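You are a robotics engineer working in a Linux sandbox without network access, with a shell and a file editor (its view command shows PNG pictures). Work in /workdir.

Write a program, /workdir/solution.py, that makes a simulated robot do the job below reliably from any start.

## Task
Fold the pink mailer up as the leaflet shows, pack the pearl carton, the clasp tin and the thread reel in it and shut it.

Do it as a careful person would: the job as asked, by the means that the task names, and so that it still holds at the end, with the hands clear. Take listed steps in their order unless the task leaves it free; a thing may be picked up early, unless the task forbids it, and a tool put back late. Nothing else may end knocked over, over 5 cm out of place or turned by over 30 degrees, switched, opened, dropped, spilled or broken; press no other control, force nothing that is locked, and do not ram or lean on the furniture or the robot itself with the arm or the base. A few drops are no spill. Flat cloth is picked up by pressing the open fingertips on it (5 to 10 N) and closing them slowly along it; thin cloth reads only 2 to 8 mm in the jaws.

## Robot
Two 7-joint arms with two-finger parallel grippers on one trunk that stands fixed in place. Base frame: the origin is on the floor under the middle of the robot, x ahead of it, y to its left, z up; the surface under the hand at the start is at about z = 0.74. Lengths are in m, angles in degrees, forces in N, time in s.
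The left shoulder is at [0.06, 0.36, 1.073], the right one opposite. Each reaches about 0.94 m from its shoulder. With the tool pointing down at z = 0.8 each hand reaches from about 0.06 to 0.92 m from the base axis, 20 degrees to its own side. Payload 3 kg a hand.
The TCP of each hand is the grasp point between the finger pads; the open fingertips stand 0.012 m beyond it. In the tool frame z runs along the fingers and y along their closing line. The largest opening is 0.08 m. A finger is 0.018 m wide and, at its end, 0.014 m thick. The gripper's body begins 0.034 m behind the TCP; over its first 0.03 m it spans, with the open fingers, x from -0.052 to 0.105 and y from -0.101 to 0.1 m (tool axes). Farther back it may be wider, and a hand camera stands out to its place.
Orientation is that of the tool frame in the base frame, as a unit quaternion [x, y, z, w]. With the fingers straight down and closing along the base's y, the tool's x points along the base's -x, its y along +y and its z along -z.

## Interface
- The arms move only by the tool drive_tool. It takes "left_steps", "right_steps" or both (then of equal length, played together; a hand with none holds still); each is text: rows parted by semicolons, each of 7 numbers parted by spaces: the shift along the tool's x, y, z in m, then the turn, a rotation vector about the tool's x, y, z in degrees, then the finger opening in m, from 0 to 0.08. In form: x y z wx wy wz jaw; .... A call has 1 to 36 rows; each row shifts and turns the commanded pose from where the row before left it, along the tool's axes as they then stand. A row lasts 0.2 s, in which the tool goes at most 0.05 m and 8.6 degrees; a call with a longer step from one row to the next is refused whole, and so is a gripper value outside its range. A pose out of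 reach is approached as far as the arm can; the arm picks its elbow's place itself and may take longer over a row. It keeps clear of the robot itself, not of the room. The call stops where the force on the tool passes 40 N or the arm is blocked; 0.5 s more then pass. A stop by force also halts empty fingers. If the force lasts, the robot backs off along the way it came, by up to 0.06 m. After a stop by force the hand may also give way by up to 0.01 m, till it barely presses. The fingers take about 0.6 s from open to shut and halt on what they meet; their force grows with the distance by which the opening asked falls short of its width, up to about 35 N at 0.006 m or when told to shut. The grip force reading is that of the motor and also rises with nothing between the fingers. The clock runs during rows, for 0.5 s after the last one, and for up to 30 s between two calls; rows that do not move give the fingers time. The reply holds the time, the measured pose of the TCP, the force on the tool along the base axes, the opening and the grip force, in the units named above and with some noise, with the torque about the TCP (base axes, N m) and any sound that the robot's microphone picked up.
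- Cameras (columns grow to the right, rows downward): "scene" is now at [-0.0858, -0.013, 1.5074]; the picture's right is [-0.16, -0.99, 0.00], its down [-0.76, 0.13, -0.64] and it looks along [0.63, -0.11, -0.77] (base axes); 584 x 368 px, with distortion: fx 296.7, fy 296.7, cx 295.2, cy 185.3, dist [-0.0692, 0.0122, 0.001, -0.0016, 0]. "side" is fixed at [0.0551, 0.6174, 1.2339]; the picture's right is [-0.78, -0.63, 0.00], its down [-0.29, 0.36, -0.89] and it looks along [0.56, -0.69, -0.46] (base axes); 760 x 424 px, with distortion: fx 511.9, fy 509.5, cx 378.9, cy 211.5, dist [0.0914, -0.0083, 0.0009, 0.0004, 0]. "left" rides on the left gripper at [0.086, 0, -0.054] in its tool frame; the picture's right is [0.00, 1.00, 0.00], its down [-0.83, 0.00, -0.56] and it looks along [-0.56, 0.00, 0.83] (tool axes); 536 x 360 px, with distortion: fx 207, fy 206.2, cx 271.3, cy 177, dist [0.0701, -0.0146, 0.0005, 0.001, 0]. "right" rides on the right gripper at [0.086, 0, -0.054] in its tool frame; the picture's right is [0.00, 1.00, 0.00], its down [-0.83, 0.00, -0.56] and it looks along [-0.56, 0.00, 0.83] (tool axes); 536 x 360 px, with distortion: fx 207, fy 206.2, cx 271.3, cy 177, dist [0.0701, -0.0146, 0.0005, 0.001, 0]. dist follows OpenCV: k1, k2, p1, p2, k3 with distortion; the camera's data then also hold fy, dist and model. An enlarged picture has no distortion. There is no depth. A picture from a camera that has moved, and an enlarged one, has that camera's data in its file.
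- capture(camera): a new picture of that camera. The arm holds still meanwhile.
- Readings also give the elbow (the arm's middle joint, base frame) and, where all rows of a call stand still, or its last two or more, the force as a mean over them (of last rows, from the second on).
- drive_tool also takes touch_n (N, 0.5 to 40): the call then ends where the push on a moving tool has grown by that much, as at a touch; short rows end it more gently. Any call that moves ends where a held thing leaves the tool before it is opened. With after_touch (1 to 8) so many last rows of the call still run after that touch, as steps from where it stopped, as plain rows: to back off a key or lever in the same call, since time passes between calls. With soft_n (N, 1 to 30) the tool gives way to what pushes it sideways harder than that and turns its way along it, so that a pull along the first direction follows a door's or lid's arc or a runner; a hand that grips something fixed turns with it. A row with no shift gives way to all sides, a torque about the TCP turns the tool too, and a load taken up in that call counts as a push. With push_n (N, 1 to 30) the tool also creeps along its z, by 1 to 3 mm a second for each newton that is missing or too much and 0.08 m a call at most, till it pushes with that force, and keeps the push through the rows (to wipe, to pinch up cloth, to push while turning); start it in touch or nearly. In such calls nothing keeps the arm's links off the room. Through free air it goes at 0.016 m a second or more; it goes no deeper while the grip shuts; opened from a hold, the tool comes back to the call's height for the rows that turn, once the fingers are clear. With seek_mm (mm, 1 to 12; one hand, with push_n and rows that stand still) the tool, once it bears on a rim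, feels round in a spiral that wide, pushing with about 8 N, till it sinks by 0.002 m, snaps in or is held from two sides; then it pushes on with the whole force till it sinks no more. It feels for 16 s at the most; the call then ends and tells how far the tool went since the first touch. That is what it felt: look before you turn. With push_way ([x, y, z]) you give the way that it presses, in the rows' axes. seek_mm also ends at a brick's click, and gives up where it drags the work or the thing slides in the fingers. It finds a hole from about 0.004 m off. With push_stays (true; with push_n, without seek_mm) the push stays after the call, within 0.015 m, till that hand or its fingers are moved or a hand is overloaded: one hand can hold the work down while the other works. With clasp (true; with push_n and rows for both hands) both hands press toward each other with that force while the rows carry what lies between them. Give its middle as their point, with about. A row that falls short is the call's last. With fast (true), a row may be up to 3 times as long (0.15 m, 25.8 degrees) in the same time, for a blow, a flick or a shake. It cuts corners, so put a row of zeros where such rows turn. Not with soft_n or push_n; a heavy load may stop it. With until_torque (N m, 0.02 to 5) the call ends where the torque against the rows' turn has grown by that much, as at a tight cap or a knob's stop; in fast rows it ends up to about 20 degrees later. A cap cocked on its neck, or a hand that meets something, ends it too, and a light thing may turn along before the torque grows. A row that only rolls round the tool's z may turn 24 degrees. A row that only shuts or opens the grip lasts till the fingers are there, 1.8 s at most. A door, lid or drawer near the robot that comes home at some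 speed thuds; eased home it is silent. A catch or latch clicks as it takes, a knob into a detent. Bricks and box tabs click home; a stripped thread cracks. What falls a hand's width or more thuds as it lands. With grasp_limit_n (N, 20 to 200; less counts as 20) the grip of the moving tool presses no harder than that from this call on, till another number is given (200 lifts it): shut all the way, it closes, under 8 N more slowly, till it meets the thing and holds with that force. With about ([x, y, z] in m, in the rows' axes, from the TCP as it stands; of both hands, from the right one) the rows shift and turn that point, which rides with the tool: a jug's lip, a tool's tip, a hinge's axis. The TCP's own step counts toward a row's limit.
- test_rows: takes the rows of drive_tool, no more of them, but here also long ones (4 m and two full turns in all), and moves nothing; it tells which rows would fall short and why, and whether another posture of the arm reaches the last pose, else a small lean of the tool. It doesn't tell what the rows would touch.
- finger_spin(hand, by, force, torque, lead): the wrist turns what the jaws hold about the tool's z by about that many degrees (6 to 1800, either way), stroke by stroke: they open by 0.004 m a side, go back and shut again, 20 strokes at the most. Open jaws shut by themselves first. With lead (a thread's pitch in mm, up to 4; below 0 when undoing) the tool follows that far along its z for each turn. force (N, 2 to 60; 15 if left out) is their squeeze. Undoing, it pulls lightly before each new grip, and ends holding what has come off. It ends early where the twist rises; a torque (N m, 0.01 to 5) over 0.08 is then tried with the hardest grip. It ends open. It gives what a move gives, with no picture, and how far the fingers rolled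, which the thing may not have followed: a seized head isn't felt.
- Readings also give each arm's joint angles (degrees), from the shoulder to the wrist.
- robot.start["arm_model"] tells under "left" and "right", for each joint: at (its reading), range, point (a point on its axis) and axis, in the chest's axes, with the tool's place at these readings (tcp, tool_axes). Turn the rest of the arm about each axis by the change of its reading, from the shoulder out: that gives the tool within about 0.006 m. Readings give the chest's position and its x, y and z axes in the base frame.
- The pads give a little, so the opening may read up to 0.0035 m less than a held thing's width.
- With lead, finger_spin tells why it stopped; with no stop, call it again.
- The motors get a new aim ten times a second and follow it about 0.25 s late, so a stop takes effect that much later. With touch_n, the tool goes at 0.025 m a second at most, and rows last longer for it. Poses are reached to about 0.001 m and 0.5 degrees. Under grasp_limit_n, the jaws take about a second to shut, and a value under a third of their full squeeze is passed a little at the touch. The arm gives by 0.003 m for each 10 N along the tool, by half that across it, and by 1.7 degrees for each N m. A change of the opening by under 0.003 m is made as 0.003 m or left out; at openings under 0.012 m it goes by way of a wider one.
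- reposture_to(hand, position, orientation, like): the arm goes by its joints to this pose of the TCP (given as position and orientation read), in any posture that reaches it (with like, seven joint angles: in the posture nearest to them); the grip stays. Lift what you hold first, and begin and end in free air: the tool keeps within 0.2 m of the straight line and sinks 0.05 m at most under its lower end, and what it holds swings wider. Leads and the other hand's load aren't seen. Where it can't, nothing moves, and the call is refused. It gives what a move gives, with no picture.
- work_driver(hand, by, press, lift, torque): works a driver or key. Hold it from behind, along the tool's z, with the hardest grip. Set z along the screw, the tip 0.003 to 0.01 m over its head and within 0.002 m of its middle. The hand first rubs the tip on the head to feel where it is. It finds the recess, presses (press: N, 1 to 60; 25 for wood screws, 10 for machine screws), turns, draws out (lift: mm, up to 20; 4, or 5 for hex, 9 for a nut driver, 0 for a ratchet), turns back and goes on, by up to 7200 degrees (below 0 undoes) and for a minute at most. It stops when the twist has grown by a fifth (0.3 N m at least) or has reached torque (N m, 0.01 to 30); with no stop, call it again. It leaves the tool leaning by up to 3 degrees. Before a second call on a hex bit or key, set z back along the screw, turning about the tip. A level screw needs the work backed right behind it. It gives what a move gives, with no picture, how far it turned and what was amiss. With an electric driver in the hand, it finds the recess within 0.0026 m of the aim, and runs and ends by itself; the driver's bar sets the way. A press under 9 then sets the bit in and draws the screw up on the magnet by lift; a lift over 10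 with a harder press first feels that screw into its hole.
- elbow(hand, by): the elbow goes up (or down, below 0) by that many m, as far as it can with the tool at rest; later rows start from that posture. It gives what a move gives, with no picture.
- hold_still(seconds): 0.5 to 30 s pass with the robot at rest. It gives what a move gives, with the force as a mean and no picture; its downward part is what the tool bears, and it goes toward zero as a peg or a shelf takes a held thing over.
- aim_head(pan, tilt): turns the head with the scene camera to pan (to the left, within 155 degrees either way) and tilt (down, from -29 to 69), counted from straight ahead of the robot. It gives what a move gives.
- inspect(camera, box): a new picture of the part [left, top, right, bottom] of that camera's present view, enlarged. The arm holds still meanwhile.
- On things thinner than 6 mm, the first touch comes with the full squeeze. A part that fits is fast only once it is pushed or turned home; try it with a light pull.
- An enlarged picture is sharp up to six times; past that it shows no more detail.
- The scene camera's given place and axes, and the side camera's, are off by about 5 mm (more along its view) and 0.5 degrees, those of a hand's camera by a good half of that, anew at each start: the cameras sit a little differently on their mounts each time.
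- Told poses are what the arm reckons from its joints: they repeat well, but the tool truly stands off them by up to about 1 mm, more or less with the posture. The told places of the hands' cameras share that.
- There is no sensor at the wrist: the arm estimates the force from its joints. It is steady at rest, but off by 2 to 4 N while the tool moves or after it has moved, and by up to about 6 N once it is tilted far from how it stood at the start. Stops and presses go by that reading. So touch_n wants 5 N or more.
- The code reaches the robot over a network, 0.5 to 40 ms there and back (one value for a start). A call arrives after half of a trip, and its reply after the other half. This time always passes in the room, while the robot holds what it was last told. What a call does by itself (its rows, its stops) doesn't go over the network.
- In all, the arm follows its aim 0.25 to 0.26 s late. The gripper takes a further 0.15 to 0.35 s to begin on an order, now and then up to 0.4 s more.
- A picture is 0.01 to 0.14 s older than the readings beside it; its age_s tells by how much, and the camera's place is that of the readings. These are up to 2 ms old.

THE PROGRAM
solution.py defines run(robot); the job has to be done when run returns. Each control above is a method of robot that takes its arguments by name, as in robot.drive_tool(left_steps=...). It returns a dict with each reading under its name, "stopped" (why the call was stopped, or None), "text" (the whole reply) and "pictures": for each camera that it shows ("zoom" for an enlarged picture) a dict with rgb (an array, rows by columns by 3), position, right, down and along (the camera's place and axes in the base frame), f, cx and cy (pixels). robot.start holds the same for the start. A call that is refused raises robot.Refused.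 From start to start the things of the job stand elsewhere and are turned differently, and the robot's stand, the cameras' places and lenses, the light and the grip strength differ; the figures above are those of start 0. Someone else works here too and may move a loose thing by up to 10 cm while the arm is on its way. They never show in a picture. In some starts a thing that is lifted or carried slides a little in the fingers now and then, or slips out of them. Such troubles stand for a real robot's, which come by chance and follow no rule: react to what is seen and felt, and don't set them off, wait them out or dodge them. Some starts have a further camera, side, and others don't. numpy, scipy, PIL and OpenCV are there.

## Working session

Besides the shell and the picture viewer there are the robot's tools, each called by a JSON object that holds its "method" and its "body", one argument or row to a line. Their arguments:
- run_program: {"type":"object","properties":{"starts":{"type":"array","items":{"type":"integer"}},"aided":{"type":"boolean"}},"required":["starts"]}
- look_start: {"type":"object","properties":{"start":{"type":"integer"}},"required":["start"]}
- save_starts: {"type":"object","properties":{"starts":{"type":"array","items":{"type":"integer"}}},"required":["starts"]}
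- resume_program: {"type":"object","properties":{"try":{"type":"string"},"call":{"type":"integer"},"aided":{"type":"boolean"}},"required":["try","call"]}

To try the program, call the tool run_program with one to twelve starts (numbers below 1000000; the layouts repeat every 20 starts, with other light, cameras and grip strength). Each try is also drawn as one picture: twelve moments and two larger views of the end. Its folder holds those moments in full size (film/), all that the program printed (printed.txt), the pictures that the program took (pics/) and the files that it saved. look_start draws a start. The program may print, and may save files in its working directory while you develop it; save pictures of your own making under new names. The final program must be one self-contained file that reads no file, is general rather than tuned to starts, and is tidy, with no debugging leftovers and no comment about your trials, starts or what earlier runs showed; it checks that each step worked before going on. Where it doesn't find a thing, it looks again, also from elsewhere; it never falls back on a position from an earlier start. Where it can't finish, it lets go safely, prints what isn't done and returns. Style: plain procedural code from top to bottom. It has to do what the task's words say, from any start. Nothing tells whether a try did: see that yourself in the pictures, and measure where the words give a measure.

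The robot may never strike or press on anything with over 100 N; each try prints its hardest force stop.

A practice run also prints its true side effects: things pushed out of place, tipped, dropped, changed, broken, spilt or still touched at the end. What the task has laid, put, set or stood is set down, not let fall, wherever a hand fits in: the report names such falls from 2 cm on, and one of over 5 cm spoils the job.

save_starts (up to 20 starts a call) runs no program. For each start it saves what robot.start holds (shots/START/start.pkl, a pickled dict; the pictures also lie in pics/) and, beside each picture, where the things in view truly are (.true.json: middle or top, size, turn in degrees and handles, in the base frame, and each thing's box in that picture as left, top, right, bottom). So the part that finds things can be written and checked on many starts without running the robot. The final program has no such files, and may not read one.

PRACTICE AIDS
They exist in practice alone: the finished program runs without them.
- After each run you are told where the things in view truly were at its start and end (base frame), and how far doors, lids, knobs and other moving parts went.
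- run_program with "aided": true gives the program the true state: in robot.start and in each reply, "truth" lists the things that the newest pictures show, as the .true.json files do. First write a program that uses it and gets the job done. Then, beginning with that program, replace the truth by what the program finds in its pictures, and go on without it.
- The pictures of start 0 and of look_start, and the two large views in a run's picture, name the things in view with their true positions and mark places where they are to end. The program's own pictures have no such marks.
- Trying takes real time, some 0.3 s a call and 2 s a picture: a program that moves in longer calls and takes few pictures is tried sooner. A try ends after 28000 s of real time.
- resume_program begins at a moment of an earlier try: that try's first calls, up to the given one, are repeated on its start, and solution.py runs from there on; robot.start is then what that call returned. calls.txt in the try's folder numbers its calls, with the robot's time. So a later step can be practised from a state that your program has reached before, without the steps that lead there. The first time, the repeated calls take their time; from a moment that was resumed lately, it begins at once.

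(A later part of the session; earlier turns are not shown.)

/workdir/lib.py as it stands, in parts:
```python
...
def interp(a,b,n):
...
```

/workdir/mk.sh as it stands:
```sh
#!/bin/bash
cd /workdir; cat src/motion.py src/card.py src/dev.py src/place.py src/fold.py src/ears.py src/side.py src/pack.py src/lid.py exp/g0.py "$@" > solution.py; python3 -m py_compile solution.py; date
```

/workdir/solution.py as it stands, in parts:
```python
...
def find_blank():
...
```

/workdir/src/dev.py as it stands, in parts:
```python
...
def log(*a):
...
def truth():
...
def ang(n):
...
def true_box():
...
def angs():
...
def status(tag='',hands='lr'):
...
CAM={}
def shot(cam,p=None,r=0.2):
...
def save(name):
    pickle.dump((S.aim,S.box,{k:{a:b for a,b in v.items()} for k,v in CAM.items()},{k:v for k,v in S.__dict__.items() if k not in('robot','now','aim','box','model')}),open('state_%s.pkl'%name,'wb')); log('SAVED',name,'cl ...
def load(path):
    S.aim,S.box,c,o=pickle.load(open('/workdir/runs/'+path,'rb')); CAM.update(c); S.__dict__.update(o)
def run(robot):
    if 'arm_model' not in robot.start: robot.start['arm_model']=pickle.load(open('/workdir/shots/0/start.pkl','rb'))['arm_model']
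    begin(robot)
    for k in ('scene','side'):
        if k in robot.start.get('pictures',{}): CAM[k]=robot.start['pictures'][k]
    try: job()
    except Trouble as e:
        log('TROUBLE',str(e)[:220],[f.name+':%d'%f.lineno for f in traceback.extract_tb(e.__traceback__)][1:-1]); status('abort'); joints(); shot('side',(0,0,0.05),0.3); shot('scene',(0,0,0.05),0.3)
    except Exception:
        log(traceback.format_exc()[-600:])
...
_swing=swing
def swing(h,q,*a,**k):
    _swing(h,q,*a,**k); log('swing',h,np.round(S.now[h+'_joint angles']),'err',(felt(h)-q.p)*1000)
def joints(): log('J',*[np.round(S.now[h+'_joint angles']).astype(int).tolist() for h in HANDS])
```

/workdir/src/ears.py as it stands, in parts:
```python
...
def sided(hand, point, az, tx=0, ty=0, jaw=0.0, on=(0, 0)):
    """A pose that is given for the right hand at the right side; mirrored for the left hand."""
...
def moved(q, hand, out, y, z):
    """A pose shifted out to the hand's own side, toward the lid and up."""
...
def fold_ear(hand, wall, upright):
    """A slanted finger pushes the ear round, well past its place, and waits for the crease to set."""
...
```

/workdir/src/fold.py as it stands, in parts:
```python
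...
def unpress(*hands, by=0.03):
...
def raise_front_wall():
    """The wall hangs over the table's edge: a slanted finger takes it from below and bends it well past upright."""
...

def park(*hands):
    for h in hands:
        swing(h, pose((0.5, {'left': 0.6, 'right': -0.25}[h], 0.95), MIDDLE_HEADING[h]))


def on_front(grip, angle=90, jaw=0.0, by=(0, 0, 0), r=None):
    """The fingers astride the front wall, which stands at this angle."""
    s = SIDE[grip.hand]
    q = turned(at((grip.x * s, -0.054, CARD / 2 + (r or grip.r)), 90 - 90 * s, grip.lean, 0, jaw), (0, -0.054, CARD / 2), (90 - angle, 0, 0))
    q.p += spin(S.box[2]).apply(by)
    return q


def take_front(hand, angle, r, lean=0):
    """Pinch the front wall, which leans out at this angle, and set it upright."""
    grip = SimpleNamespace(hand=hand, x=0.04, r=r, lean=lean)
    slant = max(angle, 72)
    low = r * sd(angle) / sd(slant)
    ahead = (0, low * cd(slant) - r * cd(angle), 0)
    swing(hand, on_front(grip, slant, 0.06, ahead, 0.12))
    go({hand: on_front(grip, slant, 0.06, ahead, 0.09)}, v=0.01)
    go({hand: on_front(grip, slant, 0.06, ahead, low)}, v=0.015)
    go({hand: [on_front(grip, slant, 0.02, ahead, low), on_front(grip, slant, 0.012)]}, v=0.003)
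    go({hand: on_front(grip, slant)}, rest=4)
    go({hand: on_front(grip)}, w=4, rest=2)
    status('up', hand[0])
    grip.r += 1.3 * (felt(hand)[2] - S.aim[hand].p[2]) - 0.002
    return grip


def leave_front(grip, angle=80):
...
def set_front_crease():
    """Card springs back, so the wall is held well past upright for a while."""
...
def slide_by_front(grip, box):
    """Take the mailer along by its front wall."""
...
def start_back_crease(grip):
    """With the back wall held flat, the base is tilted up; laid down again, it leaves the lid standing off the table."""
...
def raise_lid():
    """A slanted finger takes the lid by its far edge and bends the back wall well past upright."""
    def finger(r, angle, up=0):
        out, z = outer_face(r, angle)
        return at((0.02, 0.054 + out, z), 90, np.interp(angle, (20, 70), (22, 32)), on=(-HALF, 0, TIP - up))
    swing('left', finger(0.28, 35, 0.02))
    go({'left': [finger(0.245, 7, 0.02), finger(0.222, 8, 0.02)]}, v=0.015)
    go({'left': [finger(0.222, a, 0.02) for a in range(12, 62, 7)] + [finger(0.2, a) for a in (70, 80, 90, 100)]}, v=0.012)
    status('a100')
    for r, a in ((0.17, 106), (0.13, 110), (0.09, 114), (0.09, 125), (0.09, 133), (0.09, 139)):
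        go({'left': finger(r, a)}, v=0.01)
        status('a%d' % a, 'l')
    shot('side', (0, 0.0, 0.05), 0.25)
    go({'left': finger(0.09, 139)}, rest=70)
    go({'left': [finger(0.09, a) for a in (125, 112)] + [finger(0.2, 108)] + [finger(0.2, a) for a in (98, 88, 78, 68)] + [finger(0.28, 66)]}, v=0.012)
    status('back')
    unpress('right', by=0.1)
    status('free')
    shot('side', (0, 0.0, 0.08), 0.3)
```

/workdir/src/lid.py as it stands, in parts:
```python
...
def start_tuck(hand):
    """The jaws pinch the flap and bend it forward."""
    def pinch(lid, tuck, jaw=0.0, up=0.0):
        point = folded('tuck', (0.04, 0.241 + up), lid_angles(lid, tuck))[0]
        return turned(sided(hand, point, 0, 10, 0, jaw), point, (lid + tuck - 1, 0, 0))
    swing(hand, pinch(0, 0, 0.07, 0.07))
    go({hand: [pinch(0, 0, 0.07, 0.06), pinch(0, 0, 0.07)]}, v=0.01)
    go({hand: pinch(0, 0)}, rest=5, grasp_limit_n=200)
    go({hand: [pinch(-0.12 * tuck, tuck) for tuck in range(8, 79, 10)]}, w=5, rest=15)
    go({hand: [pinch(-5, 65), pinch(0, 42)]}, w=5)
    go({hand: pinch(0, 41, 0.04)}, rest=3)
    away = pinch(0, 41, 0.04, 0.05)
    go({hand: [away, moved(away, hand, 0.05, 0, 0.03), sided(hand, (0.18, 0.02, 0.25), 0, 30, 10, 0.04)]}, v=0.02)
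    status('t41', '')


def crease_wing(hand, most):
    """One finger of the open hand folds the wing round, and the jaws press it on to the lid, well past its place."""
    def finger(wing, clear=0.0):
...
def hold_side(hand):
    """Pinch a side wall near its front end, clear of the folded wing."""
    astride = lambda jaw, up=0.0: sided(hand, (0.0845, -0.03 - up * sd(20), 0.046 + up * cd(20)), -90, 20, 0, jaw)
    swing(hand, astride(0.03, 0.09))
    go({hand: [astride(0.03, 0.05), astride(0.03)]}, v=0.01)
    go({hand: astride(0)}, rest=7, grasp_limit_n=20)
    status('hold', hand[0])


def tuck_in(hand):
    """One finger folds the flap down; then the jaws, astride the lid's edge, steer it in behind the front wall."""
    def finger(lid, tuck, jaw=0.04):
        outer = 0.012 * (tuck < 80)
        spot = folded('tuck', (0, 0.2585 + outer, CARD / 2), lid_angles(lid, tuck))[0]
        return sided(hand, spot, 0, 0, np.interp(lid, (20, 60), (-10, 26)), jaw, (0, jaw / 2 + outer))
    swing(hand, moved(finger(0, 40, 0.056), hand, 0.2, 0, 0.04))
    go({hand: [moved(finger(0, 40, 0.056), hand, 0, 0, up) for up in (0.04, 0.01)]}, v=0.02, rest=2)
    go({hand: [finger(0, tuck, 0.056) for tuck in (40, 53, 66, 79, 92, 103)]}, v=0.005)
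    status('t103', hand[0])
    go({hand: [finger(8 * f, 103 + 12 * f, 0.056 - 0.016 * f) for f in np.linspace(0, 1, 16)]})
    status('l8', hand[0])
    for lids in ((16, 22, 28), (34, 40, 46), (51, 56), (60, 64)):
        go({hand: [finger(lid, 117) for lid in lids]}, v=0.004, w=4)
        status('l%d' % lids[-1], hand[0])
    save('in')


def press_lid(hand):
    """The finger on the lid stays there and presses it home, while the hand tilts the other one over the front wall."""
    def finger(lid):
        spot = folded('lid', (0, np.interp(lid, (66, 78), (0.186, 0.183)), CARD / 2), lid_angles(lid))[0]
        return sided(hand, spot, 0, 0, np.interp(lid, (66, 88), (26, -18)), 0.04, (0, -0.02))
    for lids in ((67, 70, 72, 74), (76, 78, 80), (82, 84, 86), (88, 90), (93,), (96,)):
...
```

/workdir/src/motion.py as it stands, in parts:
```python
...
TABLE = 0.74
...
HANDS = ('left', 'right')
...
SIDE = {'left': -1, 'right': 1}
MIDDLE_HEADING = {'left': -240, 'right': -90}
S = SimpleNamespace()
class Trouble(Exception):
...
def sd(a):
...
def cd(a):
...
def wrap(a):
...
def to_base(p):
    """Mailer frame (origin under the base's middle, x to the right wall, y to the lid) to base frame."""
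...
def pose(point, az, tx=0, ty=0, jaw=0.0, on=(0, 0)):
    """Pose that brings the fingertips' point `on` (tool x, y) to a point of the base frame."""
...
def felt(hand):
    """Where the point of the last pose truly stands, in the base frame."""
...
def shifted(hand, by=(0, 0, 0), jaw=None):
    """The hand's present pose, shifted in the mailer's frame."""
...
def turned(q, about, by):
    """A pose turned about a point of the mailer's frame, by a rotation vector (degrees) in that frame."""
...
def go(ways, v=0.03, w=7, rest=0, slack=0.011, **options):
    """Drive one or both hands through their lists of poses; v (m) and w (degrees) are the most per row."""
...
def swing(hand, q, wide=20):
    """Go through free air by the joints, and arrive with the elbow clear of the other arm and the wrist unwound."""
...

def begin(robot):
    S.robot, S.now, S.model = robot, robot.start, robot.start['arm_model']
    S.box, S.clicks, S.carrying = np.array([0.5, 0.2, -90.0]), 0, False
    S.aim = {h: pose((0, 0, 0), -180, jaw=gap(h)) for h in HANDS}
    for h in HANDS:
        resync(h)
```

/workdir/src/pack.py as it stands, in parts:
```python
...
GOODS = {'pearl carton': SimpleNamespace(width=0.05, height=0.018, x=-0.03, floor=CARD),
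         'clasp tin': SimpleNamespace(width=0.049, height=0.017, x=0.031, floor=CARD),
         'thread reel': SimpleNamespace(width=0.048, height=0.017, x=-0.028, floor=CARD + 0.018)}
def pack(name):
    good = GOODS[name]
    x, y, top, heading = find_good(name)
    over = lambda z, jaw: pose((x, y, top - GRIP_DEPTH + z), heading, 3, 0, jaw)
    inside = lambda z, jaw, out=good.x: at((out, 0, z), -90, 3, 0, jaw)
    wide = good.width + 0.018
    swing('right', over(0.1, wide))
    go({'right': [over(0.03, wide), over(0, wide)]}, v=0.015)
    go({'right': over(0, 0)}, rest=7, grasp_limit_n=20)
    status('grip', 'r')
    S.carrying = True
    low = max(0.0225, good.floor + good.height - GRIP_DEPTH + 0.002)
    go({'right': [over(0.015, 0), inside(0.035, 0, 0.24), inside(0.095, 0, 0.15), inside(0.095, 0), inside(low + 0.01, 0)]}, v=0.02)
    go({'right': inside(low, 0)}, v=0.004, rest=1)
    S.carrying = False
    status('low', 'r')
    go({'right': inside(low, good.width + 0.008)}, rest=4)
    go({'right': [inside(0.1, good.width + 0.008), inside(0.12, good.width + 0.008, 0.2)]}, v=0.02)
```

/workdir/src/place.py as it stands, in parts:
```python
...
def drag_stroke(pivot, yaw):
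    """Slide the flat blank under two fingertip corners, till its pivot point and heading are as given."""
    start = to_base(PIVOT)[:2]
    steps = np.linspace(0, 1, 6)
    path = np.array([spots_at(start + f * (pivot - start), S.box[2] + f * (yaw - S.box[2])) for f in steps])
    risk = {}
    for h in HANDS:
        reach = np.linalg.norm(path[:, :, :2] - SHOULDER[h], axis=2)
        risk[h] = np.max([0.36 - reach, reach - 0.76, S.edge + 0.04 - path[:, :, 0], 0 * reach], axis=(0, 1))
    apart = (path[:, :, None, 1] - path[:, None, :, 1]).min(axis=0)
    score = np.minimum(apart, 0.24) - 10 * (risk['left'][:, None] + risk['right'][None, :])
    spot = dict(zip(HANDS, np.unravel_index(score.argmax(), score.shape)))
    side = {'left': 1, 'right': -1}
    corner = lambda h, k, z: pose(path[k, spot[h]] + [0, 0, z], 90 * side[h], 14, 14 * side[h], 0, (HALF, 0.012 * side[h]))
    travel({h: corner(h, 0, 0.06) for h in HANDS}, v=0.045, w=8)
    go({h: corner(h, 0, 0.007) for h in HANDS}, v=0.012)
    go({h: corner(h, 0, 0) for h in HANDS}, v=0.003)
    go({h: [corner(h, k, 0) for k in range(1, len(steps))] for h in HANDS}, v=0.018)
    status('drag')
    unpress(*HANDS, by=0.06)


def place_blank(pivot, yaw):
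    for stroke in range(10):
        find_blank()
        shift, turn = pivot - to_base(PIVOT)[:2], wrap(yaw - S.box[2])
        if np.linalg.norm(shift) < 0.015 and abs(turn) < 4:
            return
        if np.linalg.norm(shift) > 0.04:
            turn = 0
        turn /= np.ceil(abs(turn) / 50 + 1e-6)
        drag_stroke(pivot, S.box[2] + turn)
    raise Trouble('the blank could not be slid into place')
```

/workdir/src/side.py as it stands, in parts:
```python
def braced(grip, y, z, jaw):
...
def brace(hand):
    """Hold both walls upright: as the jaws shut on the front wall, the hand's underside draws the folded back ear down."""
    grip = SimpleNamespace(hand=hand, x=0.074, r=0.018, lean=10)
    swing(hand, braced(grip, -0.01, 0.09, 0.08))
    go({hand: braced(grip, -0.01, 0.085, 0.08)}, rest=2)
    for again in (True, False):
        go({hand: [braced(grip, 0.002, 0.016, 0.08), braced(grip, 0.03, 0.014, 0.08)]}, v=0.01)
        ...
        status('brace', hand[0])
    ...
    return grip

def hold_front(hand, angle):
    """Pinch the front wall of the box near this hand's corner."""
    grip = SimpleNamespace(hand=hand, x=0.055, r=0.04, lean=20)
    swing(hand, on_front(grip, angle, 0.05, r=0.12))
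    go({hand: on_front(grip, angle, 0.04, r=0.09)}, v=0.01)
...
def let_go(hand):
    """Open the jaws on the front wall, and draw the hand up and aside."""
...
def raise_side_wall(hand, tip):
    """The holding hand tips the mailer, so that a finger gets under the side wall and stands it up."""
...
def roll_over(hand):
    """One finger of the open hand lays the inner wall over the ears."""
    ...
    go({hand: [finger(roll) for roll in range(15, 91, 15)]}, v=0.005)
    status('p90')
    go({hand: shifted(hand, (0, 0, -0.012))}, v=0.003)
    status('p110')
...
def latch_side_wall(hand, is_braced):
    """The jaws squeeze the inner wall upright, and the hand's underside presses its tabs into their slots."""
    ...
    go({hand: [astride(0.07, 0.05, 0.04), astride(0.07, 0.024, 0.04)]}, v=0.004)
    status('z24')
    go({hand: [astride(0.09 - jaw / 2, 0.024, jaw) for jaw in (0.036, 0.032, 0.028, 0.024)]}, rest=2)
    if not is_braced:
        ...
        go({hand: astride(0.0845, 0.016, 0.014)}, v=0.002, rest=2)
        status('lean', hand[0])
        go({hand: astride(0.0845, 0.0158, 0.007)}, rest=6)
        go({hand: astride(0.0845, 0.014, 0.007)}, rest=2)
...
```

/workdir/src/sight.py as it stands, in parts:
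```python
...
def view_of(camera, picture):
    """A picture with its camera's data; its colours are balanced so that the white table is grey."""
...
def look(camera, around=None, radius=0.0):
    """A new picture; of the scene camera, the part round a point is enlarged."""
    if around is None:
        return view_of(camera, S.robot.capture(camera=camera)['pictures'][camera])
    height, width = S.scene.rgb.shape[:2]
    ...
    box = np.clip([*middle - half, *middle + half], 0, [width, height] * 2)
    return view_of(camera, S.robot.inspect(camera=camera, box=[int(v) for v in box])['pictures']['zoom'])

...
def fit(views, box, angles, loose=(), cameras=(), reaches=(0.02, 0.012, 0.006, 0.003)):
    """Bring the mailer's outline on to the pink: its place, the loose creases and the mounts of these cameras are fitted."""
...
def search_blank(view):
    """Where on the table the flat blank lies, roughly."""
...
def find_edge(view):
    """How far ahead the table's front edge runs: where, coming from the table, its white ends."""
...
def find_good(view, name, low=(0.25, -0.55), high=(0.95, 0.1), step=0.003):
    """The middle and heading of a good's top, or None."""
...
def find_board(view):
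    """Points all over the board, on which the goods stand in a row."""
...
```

View /workdir/pics/b.png

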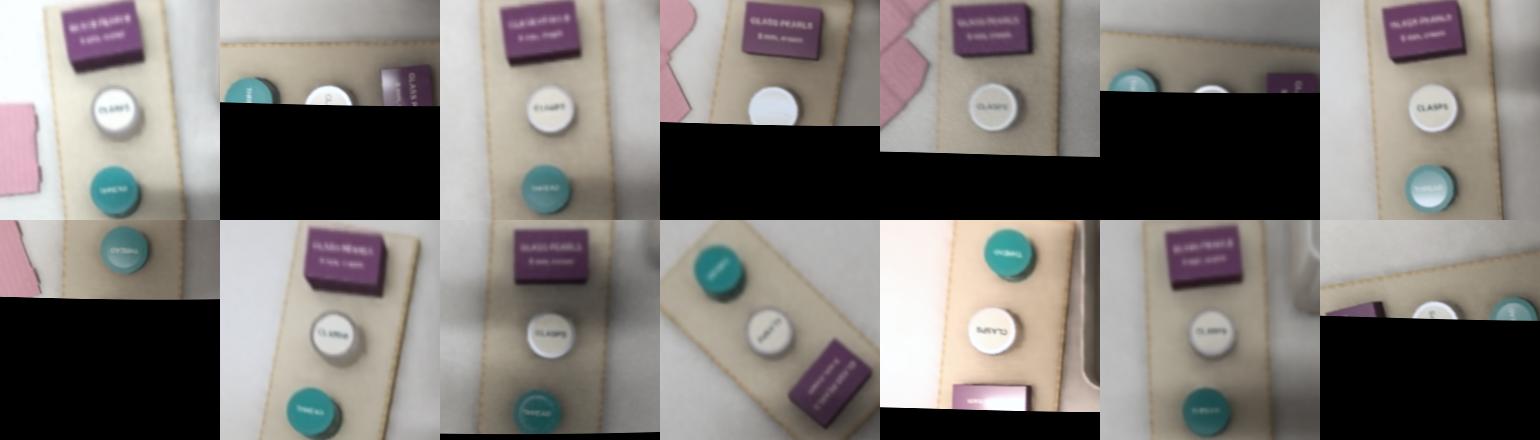

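```bash
cd /workdir && python3 - <<'E'
s=open('src/motion.py').read()
s=s.replace("    S.box, S.clicks, S.carrying = np.array([0.5, 0.2, -90.0]), 0, False\n","    S.box, S.angles, S.clicks, S.carrying = np.array([0.5, 0.2, -90.0]), {}, 0, False\n    S.mounts = {'scene': np.zeros(6), 'right': np.zeros(6)}\n")
s=s.replace('''def begin(robot):''','''def reach(hand, q, wide=20):
    """Swing to a pose near the mailer, coming from the hand's own side."""
    swing(hand, pose(q.p + (0, -0.14 * SIDE[hand], 0.02), *q.a, q.jaw, q.on), wide)
    swing(hand, q, wide)


def park(*hands):
    for hand in hands:
        q = pose((0.5, {'left': 0.62, 'right': -0.2}[hand], 0.98), MIDDLE_HEADING[hand])
        if np.linalg.norm(S.aim[hand].p - q.p) > 0.02:
            swing(hand, q)


def begin(robot):''')
open('src/motion.py','w').write(s)
s=open('src/fold.py').read()
a=s.index('def park'); b=s.index('def on_front'); s=s[:a]+s[b:]
s=s.replace("swing(hand, on_front(grip, slant","reach(hand, on_front(grip, slant")
s=s.replace("""    unpress('right', by=0.1)
    status('free')
    shot('side', (0, 0.0, 0.08), 0.3)
""","""    unpress('right', by=0.1)
    go({'left': shifted('left', (-0.24, 0, 0)), 'right': shifted('right', (0.12, 0, 0.04))})
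""").replace("    shot('side', (0, 0.0, 0.05), 0.25)\n","").replace("        status('a%d' % a, 'l')\n","").replace("    go({'left': finger(0.09, 139)}, rest=70)\n","    go({'left': finger(0.09, 139)}, rest=70)\n    status('a139', 'l')\n").replace("; joints()","")
s=s.replace("    swing('left', finger(0.28, 35, 0.02))","    swing('left', moved(finger(0.28, 35, 0.02), 'left', 0.05, 0, 0))\n    go({'left': finger(0.28, 35, 0.02)})")
open('src/fold.py','w').write(s)
s=open('src/side.py').read()
s=s.replace("swing(hand, braced(","reach(hand, braced(").replace("swing(hand, on_front(","reach(hand, on_front(")
s=s.replace("    status('z24')\n","").replace("    status('p90')\n","").replace("        status('lean', hand[0])\n","")
open('src/side.py','w').write(s)
s=open('src/lid.py').read()
s=s.replace("swing(hand, pinch(0, 0, 0.07, 0.07))","reach(hand, pinch(0, 0, 0.07, 0.07))").replace("swing(hand, astride(0.03, 0.09))","reach(hand, astride(0.03, 0.09))")
s=s.replace("finger(8 * f, 103 + 12 * f, 0.056 - 0.016 * f)","finger(8 * f, 103 + 12 * f, 0.056 - 0.016 * f)").replace("[finger(lid, 117) for lid in lids]","[finger(lid, 117, np.interp(lid, (25, 35), (0.04, 0.037))) for lid in lids]")
s=s.replace("for lids in ((16, 22, 28), (34, 40, 46), (51, 56), (60, 64)):","for lids in ((16, 22, 28, 34, 40, 46, 51, 56), (60, 64)):").replace("    save('in')\n","").replace("    status('t103', hand[0])\n","")
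a=s.index("        return sided(hand, spot, 0, 0, np.interp(lid, (66, 88)")
s=s[:a]+'''        return sided(hand, spot, 0, 0, np.interp(lid, (66, 88), (26, -18)), 0.037, (0, -0.0185))
    go({hand: [finger(lid) for lid in (67, *range(70, 91, 2), 93, 96)]}, v=0.003, w=4, rest=15)
    status('down', hand[0])
    go({hand: [finger(88), moved(finger(88), hand, 0, 0, 0.03)]}, v=0.004)
    go({hand: moved(finger(88), hand, 0.1, 0, 0.1)})
'''
s=s.replace("np.interp(lid, (66, 78), (0.186, 0.183))","np.interp(lid, (66, 78), (0.188, 0.186))")
open('src/lid.py','w').write(s)
s=open('src/place.py').read()
s=s.replace("        find_blank()\n","        find_mailer()\n").replace("    status('drag')\n","")
open('src/place.py','w').write(s)
s=open('src/pack.py').read()
s=s.replace("x, y, top, heading = find_good(name)","x, y, top, heading = true_good(name)")
open('src/pack.py','w').write(s)
s=open('src/dev.py').read()
s=s.replace("    _swing(h,q,*a,**k); log('swing',h,np.round(S.now[h+'_joint angles']),'err',(felt(h)-q.p)*1000)","    _swing(h,q,*a,**k); log('swing',h,np.round(S.now[h+'_joint angles']),'err',(felt(h)-q.p)*1000,angs())")
s=s.replace("shot('side',(0,0,0.05),0.3); shot('scene',(0,0,0.05),0.3)","[shot(c,(0,0,0.05),0.3) for c in CAM if c not in HANDS]")
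s=s.replace("'aim','box','model')","'aim','box','model','scene')").replace("    S.aim,S.box,c,o=pickle.load(open('/workdir/runs/'+path,'rb')); CAM.update(c); S.__dict__.update(o)","    S.aim,S.box,c,o=pickle.load(open('/workdir/runs/'+path,'rb')); CAM.update(c); S.__dict__.update(o); S.scene=view_of('scene',CAM['scene'])")
s+='''
def compare(tag,share,angles,loose):
    S.now=dict(S.now,truth=S.last.get('truth',[]))
    try: e=true_box()-S.box; e[2]=wrap(e[2]); e=e*[1000,1000,1]
    except KeyError: e=None
    log('LOOK',tag,'%.2f'%share,S.box*[1000,1000,1],'err',e,*['%s %.0f/%.0f'%(''.join(w[0] for w in n.split()).upper(),angles[n],ang({'front':'front wall','back':'back wall','tuck':'tuck flap'}.get(n,n.replace('wing','lid wing')))) for n in loose])
'''
open('src/dev.py','w').write(s)
s=open('src/sight.py').read()
s=s.replace("        return view_of(camera, S.robot.capture(camera=camera)['pictures'][camera])","        S.last = S.robot.capture(camera=camera)\n        return view_of(camera, S.last['pictures'][camera])")
s=s.replace("    return view_of(camera, S.robot.inspect(camera=camera, box=[int(v) for v in box])['pictures']['zoom'])","    S.last = S.robot.inspect(camera=camera, box=[int(v) for v in box])\n    return view_of(camera, S.last['pictures']['zoom'])")
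open('src/sight.py','w').write(s)
E
cat > src/main.py <<'E'

def find_mailer(expected=(), loose=()):
    """Look at the mailer with the hands aside, and take its place and these creases' angles from the picture."""
    S.angles.update(expected)
    park(*HANDS)
    view = look('scene', to_base((0, 0.04, 0.04)), 0.3)
    if not S.angles:
        S.box = search_blank(view)
    S.box, S.angles, share = fit([view], S.box, S.angles, loose)
    compare('', share, S.angles, loose)


def survey():
    S.now = S.robot.aim_head(pan=3, tilt=52)
    S.scene = look('scene'); CAM['scene'] = S.last['pictures']['scene']
    S.box, S.edge, S.board = search_blank(S.scene), find_edge(S.scene), find_board(S.scene)


def calibrate():
    """The flat blank, seen by a hand's camera from three sides, shows how the cameras truly sit."""
    views = [look('scene', to_base((0, 0.04, 0)), 0.3)]
    for az in (-180, -90, 0):
        swing('right', pose(to_base((0, 0.06, 0.22)) + (0.07 * cd(az), 0.07 * sd(az), 0), az))
        S.now = S.robot.hold_still(seconds=0.5)
        views.append(look('right'))
    S.box, _, share = fit(views, S.box, {}, cameras=('scene', 'right'), reaches=(0.02, 0.012, 0.006, 0.003, 0.003))
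    compare('cal', share, {}, ()); log(*[S.mounts[c] * 1000 for c in S.mounts])


def clear_of_board(near, far, width):
    """How far to the left the middle of something this wide has to be, between these distances ahead."""
    return S.board[(S.board[:, 0] > near) & (S.board[:, 0] < far), 1].max(initial=-1) + width


def lay_out():
    if abs(wrap(S.box[2] + 90)) > 12:
        x = S.edge + 0.2
        beside = np.sqrt(np.maximum(0.255 ** 2 - (S.board[:, 0] - x) ** 2, 0))
        place_blank(np.array([x, (S.board[:, 1] + beside).max(initial=0.2)]), -90)
    place_blank(np.array([S.edge + 0.13, max(0.16, clear_of_board(0, S.edge + 0.16, 0.245))]), -90)
    S.edge = find_edge(look('scene'))
    calibrate()


def raise_walls():
    raise_front_wall()
    find_mailer({'front': 52}, ['front']); save('front')
    set_front_crease()
    find_mailer({'front': 76}, ['front']); save('set')
    grip = take_front('right', S.angles['front'], 0.036, 25)
    slide_by_front(grip, (S.edge + 0.075, max(0.21, clear_of_board(0, S.edge + 0.16, 0.3)), -90))
    start_back_crease(grip)
    raise_lid()
    find_mailer({'back': 74}, ['front', 'back', 'lid']); save('lid')


def side_done(side):
    return {'front': 89, 'back': 89, **{side + ' ' + part: 90 for part in ('outer', 'top', 'inner', 'front ear', 'back ear')}}


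def first_ear():
    grip = take_front('right', S.angles['front'], 0.044, 25)
    x = max(0.49, S.edge + 0.13)
    slide_by_front(grip, (x, max(0.2, clear_of_board(x - 0.07, x + 0.07, 0.27)), -90))
    fold_ear('left', 'back', S.angles['back'])
    leave_front(grip)
    go({'right': shifted('right', (0.15, 0, 0.05))})
    find_mailer({'left back ear': 85}, ['front', 'back', 'lid', 'left back ear']); save('ear1')


def right_side():
    brace('left')
    fold_ear('right', 'front', 93)
    fold_ear('right', 'back', 91)
    close_side('right', True)


def left_side():
    hold_front('right', 87)
    fold_ear('left', 'front', 88)
    fold_ear('left', 'back', 86)
    close_side('left', False)


def close_side(hand, is_braced):
    raise_side_wall(hand, lambda q, share: turned(q, (0, 0.054, 0), (-26 * share, 0, 0)))
    roll_over(hand)
    if not latch_side_wall(hand, is_braced):
        raise Trouble('no click')
    go({hand: moved(S.aim[hand], hand, 0.15, -0.02, 0.03)})
    find_mailer(side_done(hand), ['lid']); save(hand)


def pack_all():
    for name in GOODS:
        pack(name)
    find_mailer(); look('scene', to_base((0, 0, 0.03)), 0.12); save('packed')


def fold_flaps():
    hold_front('left', 88.5)
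    start_tuck('right')
    crease_wing('right', 163)
    let_go('left')
    hold_side('right')
    crease_wing('left', 163)
    let_go('right')
    find_mailer({'tuck': 41, 'left wing': 97, 'right wing': 97}, ['lid', 'tuck', 'left wing', 'right wing']); save('wings')


def shut():
    tuck_in('right')
    press_lid('right')
    find_mailer({'lid': 91, 'tuck': 88}, ['lid']); save('shut')


STAGES = [survey, lay_out, raise_walls, first_ear, right_side, left_side, pack_all, fold_flaps, shut]
E
cat > exp/g0.py <<'E'
def true_good(name):
    look('scene',(*S.board.mean(0),TABLE),0.22); S.now=dict(S.now,truth=S.last['truth']); t=truth()[name]
    h=-180 if name!='pearl carton' else -135+wrap(2*(t['yaw']+135))/2
    swing('right',pose((*t['centre'][:2],TABLE+0.12),h,3,0)); go({'right':shifted('right',(0,0,0),0.08)},rest=2); look('right'); S.now=dict(S.now,truth=S.last['truth']); t2=truth()[name]
    log('GOOD',name,t['centre'],t2['centre'],t2['yaw']); t=t2
    h=-180 if name!='pearl carton' else -135+wrap(2*(t['yaw']+135))/2
    return t['centre'][0],t['centre'][1],t['centre'][2]+t['size'][2]/2,h
def stages(a=0,b=99):
    for f in STAGES[a:b]:
        log('==',f.__name__,'t=%.0f'%S.now['clock']); f()
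E
echo "def job(): stages()" > exp/all.py
sed -i 's#src/lid.py#src/lid.py src/sight.py src/main.py#' mk.sh && ./mk.sh exp/all.py
cat > show.sh <<'E'
#!/bin/bash
# show.sh run [grep-pattern]: compact log
R=$(ls -d /workdir/runs/$1* | head -1); echo "# $(basename $R)"
sed 's/[LR]IW=9[0-3] //g; s/[LR]WT=8[7-9] //g; s/  */ /g' $R/log.txt | grep -v '^SAVED' | grep -E "${2:-.}" | grep -v "${3:-^swing}" | cut -c1-230
grep SAVED $R/log.txt | while read a n b t; do awk -v t=$t -v n=$n '($2-t)<0.051 && ($2-t)>-0.051 {c=$1} END{printf "%s=%s ",n,c}' $R/calls.txt; done; echo
E
chmod +x show.sh
```

```text
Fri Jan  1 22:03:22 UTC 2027
```

{"method": "run_program", "body": {
  "starts": [0,15,10],
  "aided": true
}}

```text
start 0: the program ran to its end; ended at 56 s after 35 calls; force stops 0; side effects: none; picture: runs/084_start0/film.png
truly, at the start (base frame, m): pink mailer middle [0.509, 0.07, 0.741], turned -86.0 degrees; pearl carton middle [0.628, -0.228, 0.759], turned -80.0 degrees; pink mailer inside top [0.513, 0.07, 0.743], turned -86.0 degrees; clasp tin middle [0.549, -0.242, 0.758], turned -84.0 degrees; thread reel middle [0.469, -0.242, 0.758], turned -84.0 degrees; beige project board middle [0.549, -0.237, 0.745], turned -84.0 degrees; pink mailer right inner wall middle [0.522, -0.119, 0.741], turned to 0.0 degrees (shut 90.0, open 0.0); pink mailer back wall middle [0.595, 0.075, 0.741], turned to -0.0 degrees (shut 90.0, open 0.0); pink mailer left back ear middle [0.586, 0.184, 0.741], turned to 0.0 degrees (shut 90.0, open 0.0); pink mailer right wall top middle [0.52, -0.085, 0.741], turned to 0.0 degrees (shut 90.0, open 0.0); pink mailer left lid wing middle [0.672, 0.181, 0.741], turned to 0.0 degrees (shut 90.0, open 0.0); pink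 mailer left outer wall middle [0.501, 0.189, 0.741], turned to -0.0 degrees (shut 90.0, open 0.0); pink mailer lid middle [0.678, 0.081, 0.741], turned to -0.0 degrees (shut 90.0, open 0.0); teal t-shirt middle [0.706, -0.462, 0.776], its own corners (two of the hem, then the upper outer ends) [[0.71, -0.541, 0.745], [0.702, -0.469, 0.745], [0.804, -0.412, 0.745], [0.629, -0.516, 0.745]], the middle of its top edge [0.729, -0.378, 0.749], 20% lying open; pink mailer left wall top middle [0.499, 0.224, 0.741], turned to 0.0 degrees (shut 90.0, open 0.0); pink mailer right front ear middle [0.433, -0.045, 0.741], turned to -0.0 degrees (shut 90.0, open 0.0)
truly, at the end (base frame, m): pink mailer middle [0.381, 0.162, 0.742], turned -88.0 degrees; pearl carton middle [0.628, -0.228, 0.759], turned -80.0 degrees; pink mailer inside top [0.385, 0.162, 0.743], turned -88.0 degrees; clasp tin middle [0.549, -0.242, 0.758], turned -84.0 degrees; thread reel middle [0.469, -0.242, 0.758], turned -84.0 degrees; pink mailer lid middle [0.55, 0.167, 0.742], turned to 0.0 degrees (shut 90.0, open 0.0); pink mailer back wall middle [0.466, 0.164, 0.741], turned to -0.0 degrees (shut 90.0, open 0.0); pink mailer right lid wing middle [0.553, 0.067, 0.742], turned to 0.0 degrees (shut 90.0, open 0.0); pink mailer left lid wing middle [0.547, 0.267, 0.742], turned to 0.0 degrees (shut 90.0, open 0.0); pink mailer tuck flap middle [0.63, 0.169, 0.742], turned to 0.0 degrees (shut 90.0, open 0.0); pink mailer right back ear middle [0.468, 0.056, 0.742], turned to 0.0 degrees (shut 90.0, open 0.0); pink mailer left back ear middle [0.462, 0.273, 0.742], turned to 0.0 degrees (shut 90.0, open 0.0); pink mailer right outer wall middle [0.384, 0.042, 0.742], turned to 0.0 degrees (shut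 90.0, open 0.0); pink mailer left outer wall middle [0.377, 0.282, 0.742], turned to 0.0 degrees (shut 90.0, open 0.0); pink mailer right wall top middle [0.385, 0.007, 0.742], turned to -0.0 degrees (shut 90.0, open 0.0); pink mailer left wall top middle [0.376, 0.317, 0.742], turned to -0.0 degrees (shut 90.0, open 0.0)
truly, parts that move: pink mailer right inner wall turns from 90 (shut) to 0 (open) degrees: 0 at the start, 0 to 0.1 on the way, 0 at the end; pink mailer back wall turns from 90 (shut) to 0 (open) degrees: -0 at the start, -0 to -0 on the way, -0 at the end; pink mailer left back ear turns from 90 (shut) to 0 (open) degrees: 0 at the start, 0 to 0 on the way, 0 at the end; pink mailer right wall top turns from 90 (shut) to 0 (open) degrees: 0 at the start, -0.1 to 0 on the way, -0 at the end; pink mailer left lid wing turns from 90 (shut) to 0 (open) degrees: 0 at the start, 0 to 0 on the way, 0 at the end; pink mailer left outer wall turns from 90 (shut) to 0 (open) degrees: -0 at the start, -0 to -0 on the way, 0 at the end; pink mailer lid turns from 90 (shut) to 0 (open) degrees: -0 at the start, -0 to -0 on the way, 0 at the end; pink mailer left wall top turns from 90 (shut) to 0 (open) degrees: 0 at the start, 0 to 0 on the way, -0 at the end

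start 15: the program ran to its end; ended at 119 s after 68 calls; force stops 0; side effects: none; picture: runs/084_start15/film.png
truly, at the start (base frame, m): pink mailer middle [0.457, 0.225, 0.741], turned 8.0 degrees; pearl carton middle [0.488, -0.178, 0.759], turned 138.0 degrees; pink mailer inside top [0.456, 0.229, 0.743], turned 8.0 degrees; clasp tin middle [0.542, -0.118, 0.758], turned 134.0 degrees; thread reel middle [0.605, -0.069, 0.758], turned 134.0 degrees; beige project board middle [0.545, -0.122, 0.745], turned 134.0 degrees; teal t-shirt middle [0.656, -0.412, 0.776], its own corners (two of the hem, then the upper outer ends) [[0.66, -0.491, 0.745], [0.652, -0.419, 0.745], [0.754, -0.362, 0.745], [0.579, -0.466, 0.745]], the middle of its top edge [0.679, -0.328, 0.749], 20% lying open; pink mailer right wall top middle [0.61, 0.248, 0.741], turned to 0.0 degrees (shut 90.0, open 0.0); white basket middle [0.665, -0.415, 0.782], turned 0.0 degrees; pink mailer right outer wall middle [0.575, 0.242, 0.741], turned to -0.0 degrees (shut 90.0, open 0.0); pink mailer right inner wall middle [0.644, 0.253, 0.741], turned to 0.0 degrees (shut 90.0, open 0.0); pink mailer right back ear middle [0.552, 0.324, 0.741], turned to 0.0 degrees (shut 90.0, open 0.0); pink mailer right front ear middle [0.576, 0.158, 0.741], turned to -0.0 degrees (shut 90.0, open 0.0); pink mailer right lid wing middle [0.531, 0.407, 0.741], turned to 0.0 degrees (shut 90.0, open 0.0); pink mailer back wall middle [0.444, 0.31, 0.741], turned to -0.0 degrees (shut 90.0, open 0.0); pink mailer front wall middle [0.469, 0.141, 0.741], turned to 0.0 degrees (shut 90.0, open 0.0)
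truly, at the end (base frame, m): pink mailer middle [0.333, 0.167, 0.742], turned -88.0 degrees; pearl carton middle [0.485, -0.183, 0.759], turned 139.0 degrees; pink mailer inside top [0.337, 0.167, 0.743], turned -88.0 degrees; clasp tin middle [0.538, -0.123, 0.758], turned 135.0 degrees; thread reel middle [0.601, -0.072, 0.758], turned 135.0 degrees; pink mailer lid middle [0.502, 0.172, 0.742], turned to 0.0 degrees (shut 90.0, open 0.0); pink mailer back wall middle [0.418, 0.169, 0.742], turned to -0.0 degrees (shut 90.0, open 0.0); pink mailer right lid wing middle [0.505, 0.072, 0.742], turned to 0.0 degrees (shut 90.0, open 0.0); pink mailer right back ear middle [0.42, 0.061, 0.742], turned to 0.0 degrees (shut 90.0, open 0.0); pink mailer left lid wing middle [0.499, 0.272, 0.742], turned to 0.0 degrees (shut 90.0, open 0.0); pink mailer tuck flap middle [0.582, 0.174, 0.742], turned to 0.0 degrees (shut 90.0, open 0.0); pink mailer left back ear middle [0.413, 0.278, 0.742], turned to 0.0 degrees (shut 90.0, open 0.0); pink mailer right outer wall middle [0.336, 0.047, 0.742], turned to 0.0 degrees (shut 90.0, open 0.0); pink mailer left outer wall middle [0.329, 0.287, 0.742], turned to 0.0 degrees (shut 90.0, open 0.0); pink mailer right wall top middle [0.337, 0.012, 0.742], turned to -0.0 degrees (shut 90.0, open 0.0); pink mailer left wall top middle [0.328, 0.322, 0.742], turned to 0.0 degrees (shut 90.0, open 0.0)
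truly, parts that move: pink mailer right wall top turns from 90 (shut) to 0 (open) degrees: 0 at the start, -0.1 to 0 on the way, -0 at the end; pink mailer right outer wall turns from 90 (shut) to 0 (open) degrees: -0 at the start, -0 to -0 on the way, 0 at the end; pink mailer right inner wall turns from 90 (shut) to 0 (open) degrees: 0 at the start, 0 to 0.1 on the way, 0 at the end; pink mailer right back ear turns from 90 (shut) to 0 (open) degrees: 0 at the start, 0 to 0 on the way, 0 at the end; pink mailer right front ear turns from 90 (shut) to 0 (open) degrees: -0 at the start, -0 to -0 on the way, 0 at the end; pink mailer right lid wing turns from 90 (shut) to 0 (open) degrees: 0 at the start, 0 to 0 on the way, 0 at the end; pink mailer back wall turns from 90 (shut) to 0 (open) degrees: -0 at the start, -0 to -0 on the way, -0 at the end; pink mailer front wall turns from 90 (shut) to 0 (open) degrees: 0 at the start, 0 to 0 on the way, 0 at the end

start 10: the program ran to its end; ended at 117 s after 68 calls; force stops 0; side effects: none; picture: runs/084_start10/film.png
truly, at the start (base frame, m): pink mailer middle [0.584, 0.208, 0.741], turned 10.0 degrees; pearl carton middle [0.577, -0.194, 0.759], turned 140.0 degrees; pink mailer inside top [0.583, 0.212, 0.743], turned 10.0 degrees; clasp tin middle [0.629, -0.133, 0.758], turned 136.0 degrees; thread reel middle [0.691, -0.081, 0.758], turned 136.0 degrees; pink mailer right back ear middle [0.676, 0.31, 0.741], turned to 0.0 degrees (shut 90.0, open 0.0); pink mailer right outer wall middle [0.702, 0.229, 0.741], turned to -0.0 degrees (shut 90.0, open 0.0); pink mailer back wall middle [0.569, 0.292, 0.741], turned to -0.0 degrees (shut 90.0, open 0.0); pink mailer right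 wall top middle [0.736, 0.235, 0.741], turned to 0.0 degrees (shut 90.0, open 0.0); pink mailer right front ear middle [0.706, 0.144, 0.741], turned to -0.0 degrees (shut 90.0, open 0.0); pink mailer right inner wall middle [0.77, 0.241, 0.741], turned to 0.0 degrees (shut 90.0, open 0.0); pink mailer front wall middle [0.599, 0.124, 0.741], turned to 0.0 degrees (shut 90.0, open 0.0); pink mailer right lid wing middle [0.653, 0.392, 0.741], turned to 0.0 degrees (shut 90.0, open 0.0); pink mailer lid middle [0.554, 0.375, 0.741], turned to -0.0 degrees (shut 90.0, open 0.0); pink mailer left back ear middle [0.462, 0.272, 0.741], turned to 0.0 degrees (shut 90.0, open 0.0); pink mailer left outer wall middle [0.466, 0.187, 0.741], turned to -0.0 degrees (shut 90.0, open 0.0)
truly, at the end (base frame, m): pink mailer middle [0.484, 0.166, 0.742], turned -89.0 degrees; pearl carton middle [0.577, -0.194, 0.759], turned 140.0 degrees; pink mailer inside top [0.488, 0.167, 0.743], turned -89.0 degrees; clasp tin middle [0.629, -0.133, 0.758], turned 136.0 degrees; thread reel middle [0.691, -0.081, 0.758], turned 136.0 degrees; pink mailer back wall middle [0.57, 0.168, 0.742], turned to -0.0 degrees (shut 90.0, open 0.0); pink mailer lid middle [0.653, 0.17, 0.741], turned to 0.0 degrees (shut 90.0, open 0.0); pink mailer right lid wing middle [0.656, 0.07, 0.742], turned to 0.1 degrees (shut 90.0, open 0.0); pink mailer right back ear middle [0.571, 0.06, 0.742], turned to 0.1 degrees (shut 90.0, open 0.0); pink mailer left lid wing middle [0.651, 0.271, 0.742], turned to 0.1 degrees (shut 90.0, open 0.0); pink mailer left back ear middle [0.566, 0.277, 0.742], turned to 0.0 degrees (shut 90.0, open 0.0); pink mailer tuck flap middle [0.734, 0.172, 0.742], turned to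 0.0 degrees (shut 90.0, open 0.0); pink mailer right outer wall middle [0.487, 0.047, 0.742], turned to 0.0 degrees (shut 90.0, open 0.0); pink mailer left outer wall middle [0.481, 0.286, 0.741], turned to -0.0 degrees (shut 90.0, open 0.0); pink mailer right wall top middle [0.487, 0.012, 0.742], turned to -0.0 degrees (shut 90.0, open 0.0); pink mailer left wall top middle [0.48, 0.321, 0.742], turned to 0.1 degrees (shut 90.0, open 0.0)
truly, parts that move: pink mailer right back ear turns from 90 (shut) to 0 (open) degrees: 0 at the start, 0 to 0.1 on the way, 0.1 at the end; pink mailer right outer wall turns from 90 (shut) to 0 (open) degrees: -0 at the start, -0 to -0 on the way, 0 at the end; pink mailer back wall turns from 90 (shut) to 0 (open) degrees: -0 at the start, -0 to -0 on the way, -0 at the end; pink mailer right wall top turns from 90 (shut) to 0 (open) degrees: 0 at the start, 0 to 0 on the way, -0 at the end; pink mailer right front ear turns from 90 (shut) to 0 (open) degrees: -0 at the start, -0 to 0.1 on the way, 0.1 at the end; pink mailer right inner wall turns from 90 (shut) to 0 (open) degrees: 0 at the start, 0 to 0 on the way, 0 at the end; pink mailer front wall turns from 90 (shut) to 0 (open) degrees: 0 at the start, 0 to 0 on the way, 0 at the end; pink mailer right lid wing turns from 90 (shut) to 0 (open) degrees: 0 at the start, 0 to 0.1 on the way, 0.1 at the end
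```

```bash
cd /workdir; for r in $(ls -t runs | head -3 | sort); do ./show.sh $r; done
```

```text
# 084_start0
== survey t=0
== lay_out t=1
LOOK 0.87 [515.6 65.3 -86.8] err [-6.6 4.7 0.8]
LOOK 0.83 [394.9 151.9 -84.4] err [-7.9 3.1 0.4]
LOOK 0.86 [387.8 159. -89. ] err [-6.8 3. 1. ]
LOOK cal 0.77 [379.6 161.6 -88.7] err [1.4 0.4 0.7]
[-5.4 5.9 -0.7 -0.4 1.3 -5.4] [ 0.7 -0.2 0.2 1.8 7.1 1.5]
== raise_walls t=53
TROUBLE it found no way there; nothing moved ['job:1129', 'stages:1128', 'raise_walls:1047', 'raise_front_wall:444', 'swing:359']
abort l[-455.5 131.7 240.2] F[-1 -1 1] r[4.7 138.5 220.3] F[1 -0 1] M(-0 1 2 y1 t0) 
J [59, -16, -88, 131, -21, 52, -76] [24, 34, 31, 89, -19, 61, -120]

# 084_start10
== survey t=0
== lay_out t=1
LOOK 0.75 [575.4 203.4 10.1] err [ 8.6 4.6 -0.1]
LOOK 0.81 [574. 196.6 -18.1] err [9. 4.4 0.1]
LOOK 0.80 [564.8 203.8 -46.8] err [ 9.2 4.2 -0.2]
LOOK 0.81 [571.3 242.1 -77.6] err [ 8.7 2.9 -0.4]
LOOK 0.81 [551.8 242.1 -85.7] err [ 8.2 2.9 -0.3]
LOOK 0.80 [544.6 240.3 -89. ] err [8.4 5.7 0. ]
LOOK 0.79 [544.8 240.4 -89. ] err [8.2 5.6 0. ]
LOOK 0.80 [475.4 160.8 -88.5] err [ 8.6 5.2 -0.5]
LOOK cal 0.80 [483.9 167.4 -88.3] err [ 0.1 -1.4 -0.7]
[-7. 1.7 15.4 9.1 0.5 -3.8] [-1. -0.4 -0.9 0.3 2.9 -1.6]
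== raise_walls t=114
TROUBLE it found no way there; nothing moved ['job:1129', 'stages:1128', 'raise_walls:1047', 'raise_front_wall:444', 'swing:359']
abort l[-452.0 29.4 239.7] F[0 0 -1] r[8.5 121.6 219.9] F[0 1 -2] M(1 0 2 y-1 t0) 
J [59, -16, -88, 131, -21, 52, -75] [28, 47, 25, 66, -19, 70, -128]

# 084_start15
== survey t=0
== lay_out t=1
LOOK 0.88 [458.4 218.3 8.3] err [-1.4 6.7 -0.3]
LOOK 0.88 [454. 179. 8.4] err [-2. 6. -0.4]
LOOK 0.89 [450.7 168. -27.2] err [-1.7 6. 0.2]
LOOK 0.86 [418.4 186.6 -53.4] err [-2.4 6.4 0.4]
LOOK 0.87 [416.6 209.4 -79.6] err [-1.6 6.6 -0.4]
LOOK 0.85 [406.5 219.7 -87.8] err [-2.5 6.3 -0.2]
LOOK 0.87 [406.5 219.7 -87.8] err [-2.5 6.3 -0.2]
LOOK 0.84 [334.3 160.7 -88.4] err [-1.3 6.3 0.4]
LOOK cal 0.77 [331.4 167.6 -88.2] err [ 1.6 -0.6 0.2]
[-6.1 8.1 -2. 6.5 -1.5 -2.6] [-1.9 0.9 -3.9 -2.3 2.9 -0.7]
== raise_walls t=116
TROUBLE it found no way there; nothing moved ['job:1129', 'stages:1128', 'raise_walls:1047', 'raise_front_wall:444', 'swing:359']
abort l[-446.7 183.2 240.0] F[-2 0 1] r[9.1 132.6 220.3] F[1 -0 -1] M(1 2 2 y0 t0) 
J [59, -16, -88, 131, -21, 52, -76] [22, 30, 36, 98, -20, 59, -116]
```

```bash
cd /workdir && python3 - <<'E'
s=open('src/main.py').read()
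s=s.replace("    compare('cal', share, {}, ()); log(*[S.mounts[c] * 1000 for c in S.mounts])\n","    compare('cal', share, {}, ()); log(*[S.mounts[c] * 1000 for c in S.mounts])\n    find_mailer(); save('placed')\n")
open('src/main.py','w').write(s)
E
./mk.sh exp/all.py
```

```text
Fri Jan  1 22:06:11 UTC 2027
```

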